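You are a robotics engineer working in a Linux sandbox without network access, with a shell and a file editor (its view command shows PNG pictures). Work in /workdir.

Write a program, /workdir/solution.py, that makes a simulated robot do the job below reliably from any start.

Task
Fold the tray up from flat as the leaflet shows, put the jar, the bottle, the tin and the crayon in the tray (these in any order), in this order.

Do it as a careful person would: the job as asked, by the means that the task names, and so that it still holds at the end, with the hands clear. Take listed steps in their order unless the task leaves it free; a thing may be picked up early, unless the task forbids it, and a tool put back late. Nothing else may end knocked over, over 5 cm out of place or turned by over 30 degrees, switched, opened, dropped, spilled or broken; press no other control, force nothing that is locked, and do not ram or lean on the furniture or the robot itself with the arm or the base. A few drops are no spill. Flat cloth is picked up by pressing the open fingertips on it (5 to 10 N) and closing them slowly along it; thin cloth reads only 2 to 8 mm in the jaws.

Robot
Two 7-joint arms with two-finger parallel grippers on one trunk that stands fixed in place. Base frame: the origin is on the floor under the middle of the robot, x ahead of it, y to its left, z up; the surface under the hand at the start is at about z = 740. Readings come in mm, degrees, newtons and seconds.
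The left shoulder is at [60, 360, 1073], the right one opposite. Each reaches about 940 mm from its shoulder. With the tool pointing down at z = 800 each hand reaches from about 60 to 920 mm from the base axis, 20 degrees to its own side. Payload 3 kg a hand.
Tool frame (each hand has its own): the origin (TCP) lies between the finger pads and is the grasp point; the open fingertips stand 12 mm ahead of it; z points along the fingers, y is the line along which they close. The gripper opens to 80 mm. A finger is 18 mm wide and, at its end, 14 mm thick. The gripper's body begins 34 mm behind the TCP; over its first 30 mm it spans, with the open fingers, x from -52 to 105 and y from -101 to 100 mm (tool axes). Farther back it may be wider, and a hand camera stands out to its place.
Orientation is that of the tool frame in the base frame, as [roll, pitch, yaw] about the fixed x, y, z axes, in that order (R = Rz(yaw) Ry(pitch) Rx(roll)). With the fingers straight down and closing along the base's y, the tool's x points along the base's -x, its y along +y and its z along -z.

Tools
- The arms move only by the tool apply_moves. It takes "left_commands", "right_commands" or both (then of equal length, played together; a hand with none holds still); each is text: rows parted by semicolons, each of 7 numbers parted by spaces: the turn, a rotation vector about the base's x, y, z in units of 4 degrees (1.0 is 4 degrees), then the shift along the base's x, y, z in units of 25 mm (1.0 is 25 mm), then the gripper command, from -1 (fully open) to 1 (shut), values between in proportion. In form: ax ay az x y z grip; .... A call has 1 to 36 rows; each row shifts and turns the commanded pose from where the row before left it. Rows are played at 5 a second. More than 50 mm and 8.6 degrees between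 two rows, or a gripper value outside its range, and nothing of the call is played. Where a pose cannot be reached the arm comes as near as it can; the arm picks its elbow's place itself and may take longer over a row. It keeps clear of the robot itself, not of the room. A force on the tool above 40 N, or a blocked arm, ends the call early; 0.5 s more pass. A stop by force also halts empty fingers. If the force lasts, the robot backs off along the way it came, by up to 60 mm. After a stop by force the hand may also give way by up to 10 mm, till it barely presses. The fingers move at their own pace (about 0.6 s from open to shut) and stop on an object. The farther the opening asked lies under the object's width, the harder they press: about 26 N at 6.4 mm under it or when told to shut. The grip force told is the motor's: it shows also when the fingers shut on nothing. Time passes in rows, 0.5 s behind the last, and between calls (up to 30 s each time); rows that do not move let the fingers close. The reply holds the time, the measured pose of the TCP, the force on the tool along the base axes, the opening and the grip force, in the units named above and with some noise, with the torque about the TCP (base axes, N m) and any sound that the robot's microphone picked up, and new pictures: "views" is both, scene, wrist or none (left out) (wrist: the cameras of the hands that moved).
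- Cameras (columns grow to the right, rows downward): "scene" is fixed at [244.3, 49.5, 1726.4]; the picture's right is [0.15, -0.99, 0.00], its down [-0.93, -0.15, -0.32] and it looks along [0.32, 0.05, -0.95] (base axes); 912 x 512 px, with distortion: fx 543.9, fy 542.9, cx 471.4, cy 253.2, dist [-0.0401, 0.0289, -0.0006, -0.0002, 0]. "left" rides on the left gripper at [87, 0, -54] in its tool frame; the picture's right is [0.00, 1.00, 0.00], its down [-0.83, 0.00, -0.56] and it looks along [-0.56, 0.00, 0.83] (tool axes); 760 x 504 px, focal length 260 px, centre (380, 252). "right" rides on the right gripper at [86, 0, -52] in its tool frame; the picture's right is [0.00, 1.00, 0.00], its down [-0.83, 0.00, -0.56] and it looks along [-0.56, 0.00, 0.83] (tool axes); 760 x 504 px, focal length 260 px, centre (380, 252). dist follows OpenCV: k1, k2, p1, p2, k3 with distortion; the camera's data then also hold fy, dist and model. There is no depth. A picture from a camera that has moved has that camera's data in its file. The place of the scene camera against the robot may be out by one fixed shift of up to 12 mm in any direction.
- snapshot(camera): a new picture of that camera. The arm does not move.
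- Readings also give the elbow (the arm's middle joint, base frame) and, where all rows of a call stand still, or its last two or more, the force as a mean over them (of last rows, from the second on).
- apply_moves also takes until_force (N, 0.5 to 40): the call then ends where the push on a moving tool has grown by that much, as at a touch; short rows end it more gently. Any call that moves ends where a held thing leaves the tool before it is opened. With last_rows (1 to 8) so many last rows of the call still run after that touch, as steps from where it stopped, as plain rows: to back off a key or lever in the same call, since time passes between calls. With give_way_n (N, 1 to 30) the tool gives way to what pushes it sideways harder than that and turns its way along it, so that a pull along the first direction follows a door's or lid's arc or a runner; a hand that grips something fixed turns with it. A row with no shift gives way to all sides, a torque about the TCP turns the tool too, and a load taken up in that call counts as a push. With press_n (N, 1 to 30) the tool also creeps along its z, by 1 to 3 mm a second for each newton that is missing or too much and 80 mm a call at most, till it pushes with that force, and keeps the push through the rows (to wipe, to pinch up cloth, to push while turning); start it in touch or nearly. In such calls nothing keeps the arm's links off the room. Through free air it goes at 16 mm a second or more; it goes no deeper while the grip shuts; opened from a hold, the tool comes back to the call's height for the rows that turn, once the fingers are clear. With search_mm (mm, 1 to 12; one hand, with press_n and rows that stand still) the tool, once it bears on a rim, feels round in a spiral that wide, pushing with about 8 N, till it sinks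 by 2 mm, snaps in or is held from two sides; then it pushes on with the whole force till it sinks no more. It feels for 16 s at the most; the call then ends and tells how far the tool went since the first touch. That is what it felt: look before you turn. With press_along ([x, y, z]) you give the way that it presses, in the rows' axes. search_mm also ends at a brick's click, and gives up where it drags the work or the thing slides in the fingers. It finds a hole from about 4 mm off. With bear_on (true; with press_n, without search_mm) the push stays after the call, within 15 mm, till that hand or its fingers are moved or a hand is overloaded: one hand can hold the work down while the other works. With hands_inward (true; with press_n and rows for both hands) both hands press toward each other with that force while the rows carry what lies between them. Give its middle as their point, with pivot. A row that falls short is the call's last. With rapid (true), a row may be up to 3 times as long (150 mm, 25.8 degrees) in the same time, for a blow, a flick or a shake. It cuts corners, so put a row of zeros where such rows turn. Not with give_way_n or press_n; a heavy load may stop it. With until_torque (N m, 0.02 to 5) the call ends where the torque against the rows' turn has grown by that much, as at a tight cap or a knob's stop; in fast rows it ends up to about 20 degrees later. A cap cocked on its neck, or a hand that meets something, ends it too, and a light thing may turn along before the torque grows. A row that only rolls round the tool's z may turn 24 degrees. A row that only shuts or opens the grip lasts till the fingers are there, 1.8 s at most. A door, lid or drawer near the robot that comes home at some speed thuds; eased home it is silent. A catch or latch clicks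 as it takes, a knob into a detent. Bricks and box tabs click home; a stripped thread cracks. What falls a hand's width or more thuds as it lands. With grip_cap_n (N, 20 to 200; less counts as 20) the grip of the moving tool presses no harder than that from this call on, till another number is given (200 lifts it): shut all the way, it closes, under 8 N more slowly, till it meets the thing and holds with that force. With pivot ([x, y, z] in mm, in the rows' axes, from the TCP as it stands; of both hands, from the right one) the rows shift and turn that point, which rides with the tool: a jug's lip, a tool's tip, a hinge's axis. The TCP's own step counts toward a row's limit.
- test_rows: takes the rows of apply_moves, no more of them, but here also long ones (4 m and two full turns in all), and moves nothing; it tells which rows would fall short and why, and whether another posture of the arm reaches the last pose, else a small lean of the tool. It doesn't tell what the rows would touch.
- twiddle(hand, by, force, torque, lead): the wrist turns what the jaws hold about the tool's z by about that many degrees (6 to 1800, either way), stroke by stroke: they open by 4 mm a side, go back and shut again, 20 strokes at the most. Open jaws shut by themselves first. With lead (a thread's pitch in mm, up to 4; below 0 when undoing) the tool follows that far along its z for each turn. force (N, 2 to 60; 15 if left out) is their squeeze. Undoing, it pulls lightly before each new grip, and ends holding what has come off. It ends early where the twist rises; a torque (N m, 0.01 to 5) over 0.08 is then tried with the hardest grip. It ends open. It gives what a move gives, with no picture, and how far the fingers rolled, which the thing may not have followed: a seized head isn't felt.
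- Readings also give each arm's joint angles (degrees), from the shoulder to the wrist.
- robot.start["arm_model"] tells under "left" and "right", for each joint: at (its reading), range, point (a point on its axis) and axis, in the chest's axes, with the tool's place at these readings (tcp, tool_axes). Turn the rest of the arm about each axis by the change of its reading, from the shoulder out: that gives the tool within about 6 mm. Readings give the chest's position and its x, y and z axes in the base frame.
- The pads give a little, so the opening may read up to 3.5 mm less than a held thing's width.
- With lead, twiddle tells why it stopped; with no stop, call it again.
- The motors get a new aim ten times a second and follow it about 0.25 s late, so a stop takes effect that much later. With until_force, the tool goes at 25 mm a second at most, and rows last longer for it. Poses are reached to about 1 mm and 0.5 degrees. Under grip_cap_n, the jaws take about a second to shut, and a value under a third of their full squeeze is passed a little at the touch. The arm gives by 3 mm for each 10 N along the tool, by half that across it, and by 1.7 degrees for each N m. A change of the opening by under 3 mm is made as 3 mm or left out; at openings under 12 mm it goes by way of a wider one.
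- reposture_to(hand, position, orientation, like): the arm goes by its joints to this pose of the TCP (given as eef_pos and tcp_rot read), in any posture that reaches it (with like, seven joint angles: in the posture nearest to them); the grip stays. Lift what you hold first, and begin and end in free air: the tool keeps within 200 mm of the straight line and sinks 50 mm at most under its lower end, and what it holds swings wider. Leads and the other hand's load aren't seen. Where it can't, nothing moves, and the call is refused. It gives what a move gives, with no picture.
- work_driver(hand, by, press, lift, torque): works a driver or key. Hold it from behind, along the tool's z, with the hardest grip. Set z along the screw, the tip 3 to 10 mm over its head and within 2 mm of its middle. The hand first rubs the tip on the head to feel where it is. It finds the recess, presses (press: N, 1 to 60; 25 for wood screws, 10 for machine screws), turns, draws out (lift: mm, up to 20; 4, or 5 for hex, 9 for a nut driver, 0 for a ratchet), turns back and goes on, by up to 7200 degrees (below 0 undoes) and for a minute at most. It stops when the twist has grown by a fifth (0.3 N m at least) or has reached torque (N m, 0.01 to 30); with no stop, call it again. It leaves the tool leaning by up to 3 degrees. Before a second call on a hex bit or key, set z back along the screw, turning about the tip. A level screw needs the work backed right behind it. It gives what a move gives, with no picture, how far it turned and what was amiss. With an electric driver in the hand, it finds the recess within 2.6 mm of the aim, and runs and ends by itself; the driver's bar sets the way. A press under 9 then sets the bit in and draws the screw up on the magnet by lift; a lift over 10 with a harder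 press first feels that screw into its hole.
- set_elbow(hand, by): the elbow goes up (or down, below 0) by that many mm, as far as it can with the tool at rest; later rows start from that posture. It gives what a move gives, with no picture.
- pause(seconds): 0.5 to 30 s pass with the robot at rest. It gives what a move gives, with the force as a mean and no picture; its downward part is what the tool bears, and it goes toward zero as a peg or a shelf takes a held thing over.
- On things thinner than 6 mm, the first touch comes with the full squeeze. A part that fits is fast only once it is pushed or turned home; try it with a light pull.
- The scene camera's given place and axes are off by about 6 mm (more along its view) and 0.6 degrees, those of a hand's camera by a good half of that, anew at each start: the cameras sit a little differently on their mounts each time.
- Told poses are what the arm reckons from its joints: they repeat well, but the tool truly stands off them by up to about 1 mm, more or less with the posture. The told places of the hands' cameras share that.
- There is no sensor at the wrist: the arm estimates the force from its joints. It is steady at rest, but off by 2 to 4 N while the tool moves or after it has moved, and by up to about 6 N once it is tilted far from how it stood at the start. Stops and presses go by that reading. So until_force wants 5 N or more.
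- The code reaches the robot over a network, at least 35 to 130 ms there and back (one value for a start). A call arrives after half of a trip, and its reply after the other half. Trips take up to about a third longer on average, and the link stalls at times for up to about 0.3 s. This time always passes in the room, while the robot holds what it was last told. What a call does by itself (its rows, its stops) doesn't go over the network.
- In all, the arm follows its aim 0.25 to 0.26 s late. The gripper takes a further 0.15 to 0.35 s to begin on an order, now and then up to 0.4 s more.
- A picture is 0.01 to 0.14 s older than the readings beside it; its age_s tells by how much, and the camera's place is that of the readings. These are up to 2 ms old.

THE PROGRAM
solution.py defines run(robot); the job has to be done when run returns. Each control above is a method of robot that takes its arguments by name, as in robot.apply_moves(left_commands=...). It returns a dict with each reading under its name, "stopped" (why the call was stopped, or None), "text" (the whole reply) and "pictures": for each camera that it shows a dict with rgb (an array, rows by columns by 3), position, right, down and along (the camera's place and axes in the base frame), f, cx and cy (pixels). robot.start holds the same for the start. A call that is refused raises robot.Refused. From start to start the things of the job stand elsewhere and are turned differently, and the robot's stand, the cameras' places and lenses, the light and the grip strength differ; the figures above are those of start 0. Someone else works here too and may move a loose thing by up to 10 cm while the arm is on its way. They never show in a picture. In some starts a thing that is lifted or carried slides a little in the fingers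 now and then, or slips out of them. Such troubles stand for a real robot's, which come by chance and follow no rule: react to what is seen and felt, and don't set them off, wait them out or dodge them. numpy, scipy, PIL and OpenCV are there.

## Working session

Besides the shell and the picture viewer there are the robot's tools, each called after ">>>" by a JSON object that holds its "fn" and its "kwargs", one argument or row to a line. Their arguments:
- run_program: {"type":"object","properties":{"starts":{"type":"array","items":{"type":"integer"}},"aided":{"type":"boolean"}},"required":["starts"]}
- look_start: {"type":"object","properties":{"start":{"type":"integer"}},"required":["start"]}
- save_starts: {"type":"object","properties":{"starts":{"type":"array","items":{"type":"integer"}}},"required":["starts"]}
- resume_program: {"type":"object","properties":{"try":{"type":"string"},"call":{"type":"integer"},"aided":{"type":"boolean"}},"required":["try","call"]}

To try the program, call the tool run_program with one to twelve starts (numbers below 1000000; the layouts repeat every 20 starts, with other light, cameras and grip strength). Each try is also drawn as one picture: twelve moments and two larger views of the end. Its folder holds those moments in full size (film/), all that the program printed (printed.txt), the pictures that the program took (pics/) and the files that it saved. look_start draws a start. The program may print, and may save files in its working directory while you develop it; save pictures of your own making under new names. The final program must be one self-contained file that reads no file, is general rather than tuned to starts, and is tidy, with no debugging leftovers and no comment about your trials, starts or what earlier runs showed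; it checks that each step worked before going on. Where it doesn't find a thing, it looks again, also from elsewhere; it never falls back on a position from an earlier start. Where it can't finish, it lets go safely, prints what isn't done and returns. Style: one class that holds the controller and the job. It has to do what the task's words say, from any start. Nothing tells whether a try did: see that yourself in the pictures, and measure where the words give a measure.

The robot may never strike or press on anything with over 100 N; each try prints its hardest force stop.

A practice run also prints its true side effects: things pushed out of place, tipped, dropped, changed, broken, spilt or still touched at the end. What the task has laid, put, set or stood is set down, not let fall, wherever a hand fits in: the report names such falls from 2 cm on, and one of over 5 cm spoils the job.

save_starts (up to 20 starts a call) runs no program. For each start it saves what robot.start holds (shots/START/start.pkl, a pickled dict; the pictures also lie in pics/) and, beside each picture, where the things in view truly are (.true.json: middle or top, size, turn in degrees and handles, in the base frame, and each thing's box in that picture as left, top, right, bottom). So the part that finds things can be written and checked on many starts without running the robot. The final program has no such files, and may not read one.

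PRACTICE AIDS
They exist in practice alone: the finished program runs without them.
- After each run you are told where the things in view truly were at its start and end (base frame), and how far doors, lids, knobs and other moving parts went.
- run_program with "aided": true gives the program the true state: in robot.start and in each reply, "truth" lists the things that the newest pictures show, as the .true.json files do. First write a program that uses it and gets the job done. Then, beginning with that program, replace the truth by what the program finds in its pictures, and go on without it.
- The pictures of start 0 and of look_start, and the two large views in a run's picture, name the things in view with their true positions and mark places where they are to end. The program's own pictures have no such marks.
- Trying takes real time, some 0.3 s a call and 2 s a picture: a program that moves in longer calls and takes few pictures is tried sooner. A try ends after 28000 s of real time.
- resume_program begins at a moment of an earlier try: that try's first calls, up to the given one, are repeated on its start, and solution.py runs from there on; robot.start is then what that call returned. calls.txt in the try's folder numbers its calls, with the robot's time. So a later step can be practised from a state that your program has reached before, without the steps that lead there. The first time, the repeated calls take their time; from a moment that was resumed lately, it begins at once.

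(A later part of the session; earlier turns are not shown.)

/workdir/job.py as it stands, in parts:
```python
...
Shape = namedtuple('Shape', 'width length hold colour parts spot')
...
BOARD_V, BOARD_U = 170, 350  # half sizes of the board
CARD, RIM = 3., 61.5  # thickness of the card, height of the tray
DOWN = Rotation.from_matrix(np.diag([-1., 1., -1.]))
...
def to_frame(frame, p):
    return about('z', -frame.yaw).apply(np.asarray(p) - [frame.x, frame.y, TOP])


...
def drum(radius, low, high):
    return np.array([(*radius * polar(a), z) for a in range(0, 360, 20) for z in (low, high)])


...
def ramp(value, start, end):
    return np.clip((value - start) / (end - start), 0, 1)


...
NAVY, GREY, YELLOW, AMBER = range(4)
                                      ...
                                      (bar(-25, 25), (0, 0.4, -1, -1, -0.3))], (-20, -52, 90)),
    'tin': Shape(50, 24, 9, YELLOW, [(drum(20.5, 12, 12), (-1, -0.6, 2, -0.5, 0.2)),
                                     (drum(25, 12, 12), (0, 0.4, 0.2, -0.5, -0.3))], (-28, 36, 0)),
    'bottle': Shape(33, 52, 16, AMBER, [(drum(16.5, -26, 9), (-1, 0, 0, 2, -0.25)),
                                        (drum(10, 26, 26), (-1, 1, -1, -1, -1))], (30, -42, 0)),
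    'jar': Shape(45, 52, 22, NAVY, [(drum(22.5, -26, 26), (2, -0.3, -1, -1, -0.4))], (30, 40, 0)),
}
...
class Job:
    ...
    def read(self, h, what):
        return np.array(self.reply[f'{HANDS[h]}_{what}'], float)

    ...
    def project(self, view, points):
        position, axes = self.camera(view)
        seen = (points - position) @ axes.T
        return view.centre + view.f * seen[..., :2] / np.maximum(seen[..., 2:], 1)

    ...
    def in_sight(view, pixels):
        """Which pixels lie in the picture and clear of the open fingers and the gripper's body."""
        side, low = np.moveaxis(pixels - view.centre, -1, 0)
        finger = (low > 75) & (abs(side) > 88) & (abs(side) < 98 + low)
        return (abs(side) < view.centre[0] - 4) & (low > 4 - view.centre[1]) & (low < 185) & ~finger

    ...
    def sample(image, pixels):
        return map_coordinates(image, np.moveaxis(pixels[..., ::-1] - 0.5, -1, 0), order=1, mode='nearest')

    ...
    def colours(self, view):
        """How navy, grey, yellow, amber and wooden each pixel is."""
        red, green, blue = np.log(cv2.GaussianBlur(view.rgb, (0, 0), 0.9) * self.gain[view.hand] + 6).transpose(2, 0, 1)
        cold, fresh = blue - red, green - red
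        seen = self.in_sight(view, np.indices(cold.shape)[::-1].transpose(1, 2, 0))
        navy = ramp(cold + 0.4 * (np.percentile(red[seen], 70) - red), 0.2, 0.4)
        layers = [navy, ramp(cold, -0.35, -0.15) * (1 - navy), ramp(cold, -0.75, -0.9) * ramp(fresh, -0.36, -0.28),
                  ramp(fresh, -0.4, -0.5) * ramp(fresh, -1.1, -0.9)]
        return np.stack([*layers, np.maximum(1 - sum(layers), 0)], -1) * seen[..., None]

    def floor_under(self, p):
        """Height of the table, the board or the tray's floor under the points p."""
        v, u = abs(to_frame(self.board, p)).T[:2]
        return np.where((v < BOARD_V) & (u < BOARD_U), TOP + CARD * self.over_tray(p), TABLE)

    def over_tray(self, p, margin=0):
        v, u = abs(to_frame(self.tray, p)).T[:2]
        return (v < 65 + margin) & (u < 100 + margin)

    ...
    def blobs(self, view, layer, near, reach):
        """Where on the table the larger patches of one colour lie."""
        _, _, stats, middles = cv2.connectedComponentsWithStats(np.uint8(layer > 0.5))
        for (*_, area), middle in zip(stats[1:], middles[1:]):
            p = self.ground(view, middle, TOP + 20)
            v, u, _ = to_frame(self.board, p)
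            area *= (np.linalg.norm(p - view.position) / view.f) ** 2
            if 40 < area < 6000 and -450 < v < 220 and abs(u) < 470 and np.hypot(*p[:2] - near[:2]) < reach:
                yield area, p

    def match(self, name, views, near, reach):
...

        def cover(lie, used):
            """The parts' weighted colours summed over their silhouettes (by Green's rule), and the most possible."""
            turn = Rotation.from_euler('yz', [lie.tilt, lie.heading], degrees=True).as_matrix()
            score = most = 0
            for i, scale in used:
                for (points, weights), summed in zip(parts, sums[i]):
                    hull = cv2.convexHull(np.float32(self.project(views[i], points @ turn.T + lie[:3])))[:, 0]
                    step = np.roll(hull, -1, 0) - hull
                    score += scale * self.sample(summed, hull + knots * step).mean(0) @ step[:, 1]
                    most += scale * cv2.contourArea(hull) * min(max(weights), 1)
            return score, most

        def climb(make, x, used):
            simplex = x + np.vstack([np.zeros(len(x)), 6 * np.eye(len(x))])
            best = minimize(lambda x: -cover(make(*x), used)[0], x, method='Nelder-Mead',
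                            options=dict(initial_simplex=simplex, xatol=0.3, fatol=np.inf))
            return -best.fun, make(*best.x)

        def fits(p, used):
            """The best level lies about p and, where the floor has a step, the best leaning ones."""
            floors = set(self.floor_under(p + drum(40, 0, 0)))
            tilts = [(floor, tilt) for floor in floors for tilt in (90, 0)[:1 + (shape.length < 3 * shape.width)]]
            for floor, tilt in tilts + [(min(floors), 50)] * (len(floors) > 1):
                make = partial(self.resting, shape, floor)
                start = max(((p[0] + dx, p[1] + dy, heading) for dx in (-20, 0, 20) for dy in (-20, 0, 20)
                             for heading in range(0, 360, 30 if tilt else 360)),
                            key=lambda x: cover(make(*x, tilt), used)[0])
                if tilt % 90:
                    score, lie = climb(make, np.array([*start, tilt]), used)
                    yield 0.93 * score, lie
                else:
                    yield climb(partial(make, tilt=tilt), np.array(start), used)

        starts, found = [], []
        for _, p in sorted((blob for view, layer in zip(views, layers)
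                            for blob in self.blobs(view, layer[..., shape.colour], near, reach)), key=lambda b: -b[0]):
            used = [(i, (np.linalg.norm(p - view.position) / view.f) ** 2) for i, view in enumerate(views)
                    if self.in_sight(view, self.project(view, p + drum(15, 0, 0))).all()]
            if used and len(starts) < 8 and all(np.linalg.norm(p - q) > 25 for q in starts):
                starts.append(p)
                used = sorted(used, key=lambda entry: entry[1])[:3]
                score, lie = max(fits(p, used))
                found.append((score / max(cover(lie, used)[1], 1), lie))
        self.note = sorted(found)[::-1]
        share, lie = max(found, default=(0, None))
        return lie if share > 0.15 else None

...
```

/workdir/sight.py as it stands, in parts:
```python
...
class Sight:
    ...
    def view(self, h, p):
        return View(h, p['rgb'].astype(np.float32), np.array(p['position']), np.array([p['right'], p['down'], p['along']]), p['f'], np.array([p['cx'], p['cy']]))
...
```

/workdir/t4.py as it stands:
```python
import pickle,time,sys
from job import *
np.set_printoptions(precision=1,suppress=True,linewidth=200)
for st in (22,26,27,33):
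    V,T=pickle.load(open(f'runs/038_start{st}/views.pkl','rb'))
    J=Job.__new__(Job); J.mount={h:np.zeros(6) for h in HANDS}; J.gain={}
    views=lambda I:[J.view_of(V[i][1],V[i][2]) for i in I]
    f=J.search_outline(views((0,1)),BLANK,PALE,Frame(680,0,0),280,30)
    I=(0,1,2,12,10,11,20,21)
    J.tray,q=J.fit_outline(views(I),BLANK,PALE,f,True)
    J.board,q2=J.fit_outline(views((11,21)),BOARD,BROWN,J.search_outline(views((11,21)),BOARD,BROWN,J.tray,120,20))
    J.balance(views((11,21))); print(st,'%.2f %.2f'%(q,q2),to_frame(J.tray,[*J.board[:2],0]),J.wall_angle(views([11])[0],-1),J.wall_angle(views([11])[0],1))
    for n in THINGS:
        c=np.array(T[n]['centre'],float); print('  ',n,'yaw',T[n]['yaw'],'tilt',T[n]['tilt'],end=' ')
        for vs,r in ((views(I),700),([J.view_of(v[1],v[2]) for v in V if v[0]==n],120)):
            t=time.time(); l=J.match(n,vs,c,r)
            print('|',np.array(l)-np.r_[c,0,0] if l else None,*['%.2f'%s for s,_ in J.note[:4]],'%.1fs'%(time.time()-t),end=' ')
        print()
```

View /workdir/tmp/m.jpg

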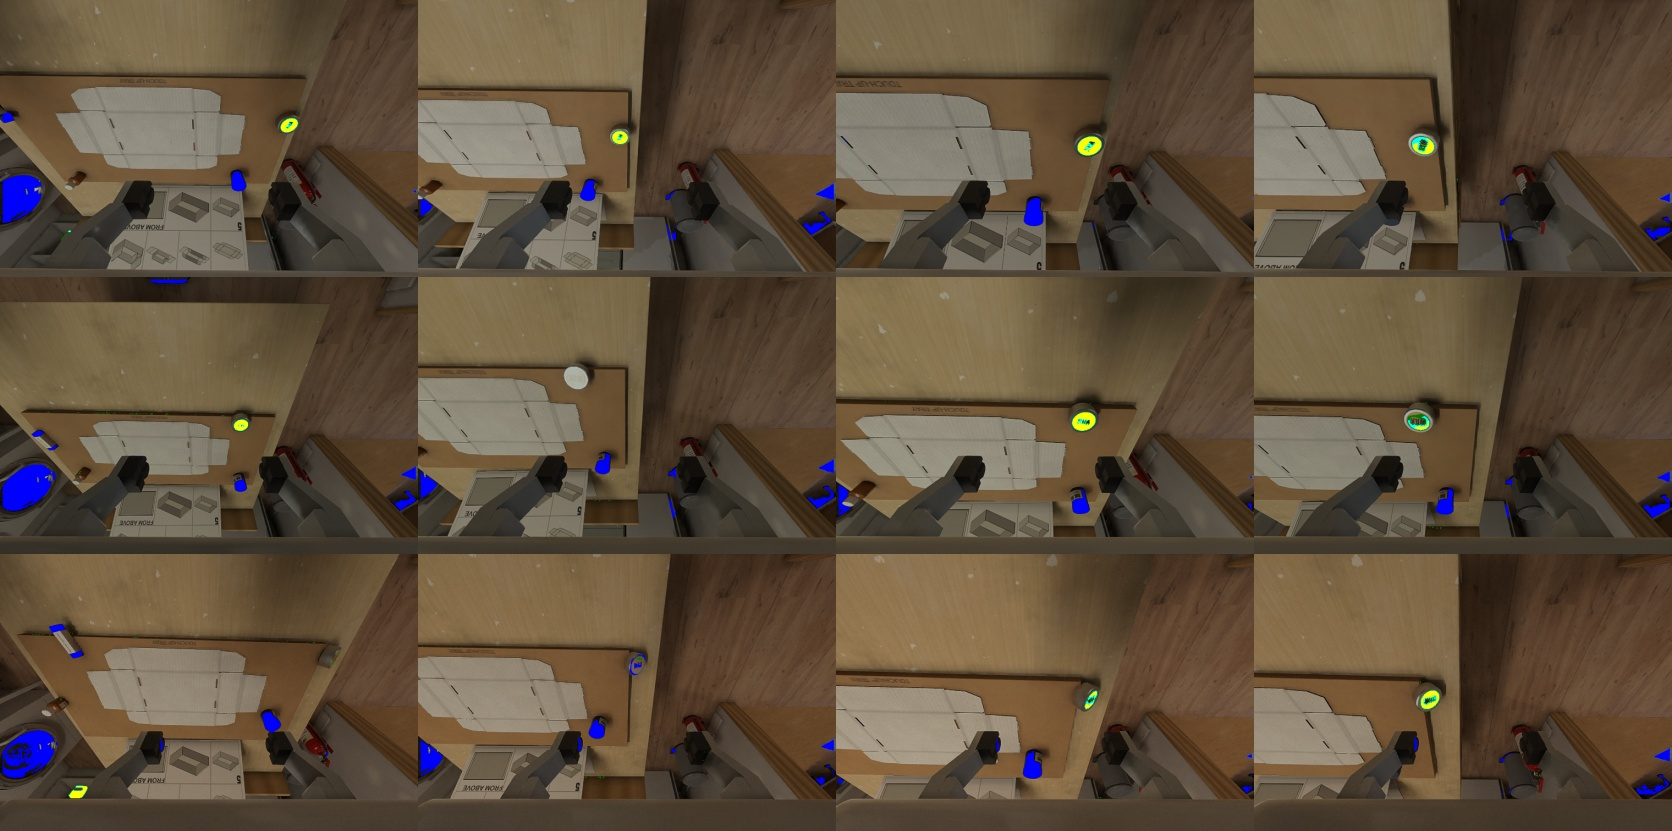

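```bash
cd /workdir && python3 - <<'E'
s=open('job.py').read()
s=s.replace("""        layers = [navy, ramp(cold, -0.35, -0.15) * (1 - navy), ramp(cold, -0.75, -0.9) * ramp(fresh, -0.36, -0.28),
                  ramp(fresh, -0.4, -0.5) * ramp(fresh, -1.1, -0.9)]""","""        yellow = ramp(fresh - 0.42 * cold, 0.06, 0.14) * (1 - navy)
        layers = [navy, ramp(cold, -0.35, -0.15) * (1 - navy - yellow), yellow,
                  ramp(fresh, -0.4, -0.5) * ramp(fresh, -1.1, -0.9)]""")
s=s.replace("finger = (low > 75) & (abs(side) > 88) & (abs(side) < 98 + low)","finger = (low > 70) & (abs(side) > 78) & (abs(side) < 102 + low)")
s=s.replace("(-1, -0.6, 2, -0.5, 0.2)","(0, -0.2, 2, -0.5, 0)").replace("(0, 0.4, 0.2, -0.5, -0.3)","(0, 0.3, 0.2, -0.5, -0.2)")
s=s.replace("""            v, u, _ = to_frame(self.board, p)
            area *= (np.linalg.norm(p - view.position) / view.f) ** 2
            if 40 < area < 6000 and -450 < v < 220 and abs(u) < 470 and np.hypot(*p[:2] - near[:2]) < reach:""","""            area *= (np.linalg.norm(p - view.position) / view.f) ** 2
            if 40 < area < 6000 and self.over_table(p, 50) and np.hypot(*p[:2] - near[:2]) < reach:""")
s=s.replace("""    def over_tray(self""","""    def over_table(self, p, margin):
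        v, u, _ = to_frame(self.board, p)
        return TABLE_V[0] - margin < v < TABLE_V[1] + margin and abs(u) < TABLE_U + margin

    def over_tray(self""")
s=s.replace("CARD, RIM = 3.","TABLE_V, TABLE_U = (-425, 180), 400  # the table about the board's middle, as far back as the leaflet\nCARD, RIM = 3.")
s=s.replace("""                found.append((score / max(cover(lie, used)[1], 1), lie))""","""                if self.over_table(lie[:3], 20):
                    found.append((score / max(cover(lie, used)[1], 1), lie))""")
open('job.py','w').write(s)
E
python3 t4.py
```

```text
22 0.95 0.87 [  24.8    0.4 -758. ] 0.0 0.0
   crayon yaw 82.0 tilt 28 | [-2.1 -2.5 -0.5 82.6 61.7] 0.60 0.42 0.35 -0.23 1.5s | [-3.7 -2.5  0.9 86.5 58.6] 0.45 -0.37 0.6s 
   tin yaw -21.0 tilt 0 | [ 1.8  2.   0.  -0.2  0. ] 0.68 0.6s | [0.8 0.6 0.  3.1 0. ] 0.67 0.4s 
   bottle yaw -33.0 tilt 0 | [-1.1 -1.5  0.   4.3  0. ] 0.57 0.01 -0.13 1.1s | [-4.6 -1.7  0.  -1.3  0. ] 0.42 0.2s 
   jar yaw 155.0 tilt 0 | [ 2.9  0.3  0.  13.7  0. ] 0.68 -0.06 -0.09 -0.13 1.1s | [ 3.7 -0.3  0.  10.   0. ] 0.61 0.3s 
26 0.97 0.76 [  24.9    0.2 -758. ] 0.0 52.0
   crayon yaw -171.0 tilt 0 | [26.3  1.3  1.6 88.5 52. ] 0.51 0.40 0.17 -0.19 1.9s | [ 2.4 -1.5  0.   9.1 90. ] 0.54 0.18 0.7s 
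   tin yaw -96.0 tilt 0 | [-0.8 -0.7  0.   2.5  0. ] 0.56 0.7s | [-1.9 -0.2  0.   3.5  0. ] 0.56 0.4s 
   bottle yaw 98.0 tilt 0 | [ 0.8 -1.1  0.   1.4  0. ] 0.58 0.58 0.21 0.20 2.1s | [ 0.9 -1.4  0.  -0.3  0. ] 0.62 0.2s 
   jar yaw -35.0 tilt 0 | [ 2.2  4.1  0.  -4.8  0. ] 0.46 0.39 -0.16 -0.16 1.4s | [0.4 0.4 0.  8.2 0. ] 0.54 0.2s 
27 0.97 0.55 [  25.    -0.6 -758. ] 0.0 50.0
   crayon yaw 173.0 tilt 90 | [-0.3  3.  18.  -0.5 90. ] 0.30 0.09 0.03 -0.00 2.3s | [ 3.3 -0.7  0.  -4.8 90. ] 0.52 0.47 0.8s 
   tin yaw 26.0 tilt 0 | [ 0.2 -0.1  0.   6.6  0. ] 0.67 0.6s | [ 0.1 -0.1  0.   2.2  0. ] 0.67 0.4s 
   bottle yaw -102.0 tilt 0 | [ 2.2 -2.7  0.   8.4  0. ] 0.27 0.17 0.13 0.06 1.5s | [-0.1  0.   0.   8.9  0. ] 0.30 0.4s 
   jar yaw 177.0 tilt 90 | [ 4.1  0.5  1.5 92.9 90. ] 0.66 0.26 0.00 0.5s | [ 2.5 -0.9  1.5 88.4 90. ] 0.71 0.3s 
33 0.91 0.60 [  24.6    1.7 -758. ] 0.0 0.5
   crayon yaw 13.0 tilt 0 | [165.1 433.9   0.  183.3  90. ] 0.39 0.15 -0.05 -0.13 1.7s | [ 0.3  1.   0.  12.3 90. ] 0.59 0.20 0.7s 
   tin yaw 81.0 tilt 41 | None 0.2s | [  9.8   9.    3.7 197.3  68.5] 0.25 0.5s 
   bottle yaw 142.0 tilt 0 | [-1.  -1.4  0.  -0.7  0. ] 0.33 1.1s | [-2.2 -0.8  0.  -1.5  0. ] 0.50 0.4s 
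   jar yaw -171.0 tilt 0 | [1.4 0.8 0.  6.5 0. ] 0.67 0.67 0.66 -0.12 1.5s | [ 1.1 -0.9  0.  14.4  0. ] 0.57 0.2s 
```

```bash
cd /workdir && python3 - <<'E'
s=open('job.py').read()
a=s.index("        def cover(lie, used)"); b=s.index("        starts, found = [], []")
s=s[:a]+'''        def cover(lie, used):
            """For each part, its weighted colours summed over its silhouettes (by Green's rule), and their area."""
            turn = Rotation.from_euler('yz', [lie.tilt, lie.heading], degrees=True).as_matrix()
            total = np.zeros((len(parts), 2))
            for i, scale in used:
                for k, ((points, _), summed) in enumerate(zip(parts, sums[i])):
                    hull = cv2.convexHull(np.float32(self.project(views[i], points @ turn.T + lie[:3])))[:, 0]
                    step = np.roll(hull, -1, 0) - hull
                    total[k] += scale * np.array([self.sample(summed, hull + knots * step).mean(0) @ step[:, 1],
                                                  cv2.contourArea(hull)])
            return total.T

        def climb(make, trials, used):
            def loss(x):
                return -cover(make(*x), used)[0].sum()

            x = np.array(min(trials, key=loss))
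            simplex = x + np.vstack([np.zeros(len(x)), 6 * np.eye(len(x))])
            best = minimize(loss, x, method='Nelder-Mead', options=dict(initial_simplex=simplex, xatol=0.3, fatol=1e9))
            return -best.fun, make(*best.x)

        def fits(p, used):
            """The best level lies about p and, where the floor has a step, the best leaning ones."""
            places = [(p[0] + dx, p[1] + dy) for dx in (-20, 0, 20) for dy in (-20, 0, 20)]
            floors = set(self.floor_under(p + drum(45, 0, 0)))
            for make in (partial(self.resting, shape, floor) for floor in floors):
                yield climb(partial(make, tilt=90), [(*xy, a) for xy in places for a in range(0, 360, 30)], used)
                if shape.length < 3 * shape.width:
                    yield climb(partial(make, tilt=0, heading=0), places, used)
            for quarter in range(0, 360, 90) if len(floors) > 1 else ():
                score, lie = climb(partial(self.resting, shape, min(floors)),
                                   [(*xy, quarter + a, 50) for xy in places for a in (-30, 0, 30)], used)
                yield 0.92 * score, lie

        def rating(lie, used):
            """The share of the best possible score, in all and in the worst part."""
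            scores, areas = cover(lie, used)
            most = areas[:-1] * [min(max(weights), 1) for _, weights in shape.parts] + 1
            return min(scores.sum() / most.sum(), *(scores[:-1] / most + 0.2))

'''+s[b:]
s=s.replace("""                score, lie = max(fits(p, used))""","""                _, lie = max(fits(p, used))""").replace("found.append((score / max(cover(lie, used)[1], 1), lie))","found.append((rating(lie, used), lie))")
open('job.py','w').write(s)
E
python3 t4.py
```

```text
22 0.95 0.87 [  24.8    0.4 -758. ] 0.0 0.0
   crayon yaw 82.0 tilt 28 | [-2.1 -2.5 -0.5 82.6 61.7] 0.53 0.45 0.14 -0.14 2.0s | [-3.7 -2.5  0.9 86.5 58.6] 0.48 0.48 1.2s 
   tin yaw -21.0 tilt 0 | [1.8 2.  0.  0.  0. ] 0.54 0.8s | [0.8 0.7 0.  0.  0. ] 0.62 0.7s 
   bottle yaw -33.0 tilt 0 | [-0.8 -1.8  0.   0.   0. ] 0.56 0.01 -0.13 1.4s | [-4.5 -1.7  0.   0.   0. ] 0.42 0.2s 
   jar yaw 155.0 tilt 0 | [ 2.2 -0.2  0.   0.   0. ] 0.69 -0.06 -0.14 1.4s | [ 5.8 -0.3  0.   0.   0. ] 0.62 0.4s 
26 0.97 0.76 [  24.9    0.2 -758. ] 0.0 52.0
   crayon yaw -171.0 tilt 0 | [-0.5 -2.7  0.  12.  90. ] 0.39 0.20 0.09 -0.40 2.6s | [ 2.4 -1.5  0.   9.1 90. ] 0.54 -0.21 1.1s 
   tin yaw -96.0 tilt 0 | [-0.8 -0.6  0.   0.   0. ] 0.56 0.9s | [-1.6 -0.   0.   0.   0. ] 0.56 0.7s 
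   bottle yaw 98.0 tilt 0 | [ 0.9 -0.9  0.   0.   0. ] 0.58 0.58 0.20 0.20 3.3s | [ 0.8 -1.4  0.   0.   0. ] 0.62 0.2s 
   jar yaw -35.0 tilt 0 | [0.5 1.7 0.  0.  0. ] 0.46 0.40 -0.14 -0.17 1.9s | [2.4 0.4 0.  0.  0. ] 0.54 0.2s 
27 0.97 0.55 [  25.    -0.6 -758. ] 0.0 50.0
   crayon yaw 173.0 tilt 90 | [-0.3  3.  18.  -0.5 90. ] 0.30 0.02 0.01 -0.01 2.9s | [ 3.3 -0.7  0.  -4.8 90. ] 0.52 0.50 1.0s 
   tin yaw 26.0 tilt 0 | [0.2 0.1 0.  0.  0. ] 0.56 0.8s | [-0.1  0.2  0.   0.   0. ] 0.63 0.6s 
   bottle yaw -102.0 tilt 0 | [ 1.9 -2.6  0.   0.   0. ] 0.27 0.17 0.12 0.06 1.7s | [ 0.6 -0.1  0.   0.   0. ] 0.29 0.6s 
   jar yaw 177.0 tilt 90 | [ 4.1  0.5  1.5 92.9 90. ] 0.66 0.26 0.00 0.7s | [ 2.5 -0.9  1.5 88.4 90. ] 0.71 0.3s 
33 0.91 0.60 [  24.6    1.7 -758. ] 0.0 0.5
   crayon yaw 13.0 tilt 0 | [-3.2  2.3 -8.8 11.6 74.1] 0.31 0.16 -0.11 -0.18 2.2s | [ 0.3  1.   0.  12.3 90. ] 0.59 -0.21 1.0s 
   tin yaw 81.0 tilt 41 | None 0.2s | [-1.  -0.6  0.7 89.3 37.4] 0.43 0.6s 
   bottle yaw 142.0 tilt 0 | [-1.1 -1.   0.   0.   0. ] 0.33 1.3s | [-2.2 -0.8  0.   0.   0. ] 0.50 0.5s 
   jar yaw -171.0 tilt 0 | [2.2 1.  0.  0.  0. ] 0.66 0.65 0.65 -0.05 1.8s | [ 2.7 -0.5  0.   0.   0. ] 0.57 0.2s 
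```

```bash
cd /workdir && python3 - <<'E'
s=open('job.py').read()
s=s.replace("""            most = areas[:-1] * [min(max(weights), 1) for _, weights in shape.parts] + 1
            return min(scores.sum() / most.sum(), *(scores[:-1] / most + 0.2))""","""            most = areas * [min(max(weights), 1) for _, weights in parts]
            return min([scores.sum() / (most.sum() + 1), *(scores[most > 0] / most[most > 0] + 0.2)])""")
s=s.replace("""    'jar': Shape(45, 52, 22, NAVY, [(drum(22.5, -26, 26), (2, -0.3, -1, -1, -0.4))], (30, 40, 0)),""","""    'jar': Shape(45, 52, 22, NAVY, [(drum(22.5, -26, 26), (2, -0.2, -1, -1, -0.3)),
                                    (drum(22.5, 26, 26), (0, -0.5, -1, -1, -1))], (30, 40, 0)),""")
open('job.py','w').write(s)
E
python3 t4.py | grep -E "jar|^[0-9]"; sed -n '/def match/,$p' job.py
```

```text
22 0.95 0.87 [  24.8    0.4 -758. ] 0.0 0.0
   jar yaw 155.0 tilt 0 | [ 2.1 -1.6  0.   0.   0. ] 0.69 -0.06 -0.11 1.8s | [ 1.2 -0.3  0.   0.   0. ] 0.60 0.5s 
26 0.97 0.76 [  24.9    0.2 -758. ] 0.0 52.0
   jar yaw -35.0 tilt 0 | [-0.2 -0.1  0.   0.   0. ] 0.49 0.42 -0.07 2.5s | [-2.6  0.3  0.   0.   0. ] 0.53 0.2s 
27 0.97 0.55 [  25.    -0.6 -758. ] 0.0 50.0
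   jar yaw 177.0 tilt 90 | [ 2.4 -0.3  1.5 93.8 90. ] 0.66 0.26 0.00 0.8s | [  2.9   1.3   1.5 273.4  90. ] 0.70 0.3s 
33 0.91 0.60 [  24.6    1.7 -758. ] 0.0 0.5
   jar yaw -171.0 tilt 0 | [2.  0.1 0.  0.  0. ] 0.65 0.65 0.64 -0.05 2.9s | [-0.8 -0.8  0.   0.   0. ] 0.57 0.2s 
    def match(self, name, views, near, reach):
        """The lie of a thing within `reach` of `near` that explains the pictures best, or None."""
        shape = THINGS[name]
        solid = np.vstack([points for points, _ in shape.parts])
        halo = solid + 7 * np.sign(np.round(solid - solid.mean(0), 3)), -np.eye(5)[shape.colour]
        parts = shape.parts + [halo]
        layers = [self.colours(view) for view in views]
        sums = [[np.cumsum(w := layer @ weights, 1) - w / 2 for _, weights in parts] for layer in layers]
        knots = ((np.arange(8) + 0.5) / 8)[:, None, None]

        def cover(lie, used):
            """For each part, its weighted colours summed over its silhouettes (by Green's rule), and their area."""
            turn = Rotation.from_euler('yz', [lie.tilt, lie.heading], degrees=True).as_matrix()
            total = np.zeros((len(parts), 2))
            for i, scale in used:
                for k, ((points, _), summed) in enumerate(zip(parts, sums[i])):
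                    hull = cv2.convexHull(np.float32(self.project(views[i], points @ turn.T + lie[:3])))[:, 0]
                    step = np.roll(hull, -1, 0) - hull
                    total[k] += scale * np.array([self.sample(summed, hull + knots * step).mean(0) @ step[:, 1],
                                                  cv2.contourArea(hull)])
            return total.T

        def climb(make, trials, used):
            def loss(x):
                return -cover(make(*x), used)[0].sum()

            x = np.array(min(trials, key=loss))
            simplex = x + np.vstack([np.zeros(len(x)), 6 * np.eye(len(x))])
            best = minimize(loss, x, method='Nelder-Mead', options=dict(initial_simplex=simplex, xatol=0.3, fatol=1e9))
            return -best.fun, make(*best.x)

        def fits(p, used):
            """The best level lies about p and, where the floor has a step, the best leaning ones."""
            places = [(p[0] + dx, p[1] + dy) for dx in (-20, 0, 20) for dy in (-20, 0, 20)]
            floors = set(self.floor_under(p + drum(45, 0, 0)))
            for make in (partial(self.resting, shape, floor) for floor in floors):
                yield climb(partial(make, tilt=90), [(*xy, a) for xy in places for a in range(0, 360, 30)], used)
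                if shape.length < 3 * shape.width:
                    yield climb(partial(make, tilt=0, heading=0), places, used)
            for quarter in range(0, 360, 90) if len(floors) > 1 else ():
                score, lie = climb(partial(self.resting, shape, min(floors)),
                                   [(*xy, quarter + a, 50) for xy in places for a in (-30, 0, 30)], used)
                yield 0.92 * score, lie

        def rating(lie, used):
            """The share of the best possible score, in all and in the worst part."""
            scores, areas = cover(lie, used)
            most = areas * [min(max(weights), 1) for _, weights in parts]
            return min([scores.sum() / (most.sum() + 1), *(scores[most > 0] / most[most > 0] + 0.2)])

        starts, found = [], []
        for _, p in sorted((blob for view, layer in zip(views, layers)
                            for blob in self.blobs(view, layer[..., shape.colour], near, reach)), key=lambda b: -b[0]):
            used = [(i, (np.linalg.norm(p - view.position) / view.f) ** 2) for i, view in enumerate(views)
                    if self.in_sight(view, self.project(view, p + drum(15, 0, 0))).all()]
            if used and len(starts) < 8 and all(np.linalg.norm(p - q) > 25 for q in starts):
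                starts.append(p)
                used = sorted(used, key=lambda entry: entry[1])[:3]
                _, lie = max(fits(p, used))
                if self.over_table(lie[:3], 20):
                    found.append((rating(lie, used), lie))
        self.note = sorted(found)[::-1]
        share, lie = max(found, default=(0, None))
        return lie if share > 0.15 else None

    def spot_things(self, views):
        for name in THINGS:
            lie = self.match(name, views, np.array(self.board), 700)
            if lie:
                self.lies[name] = lie
```

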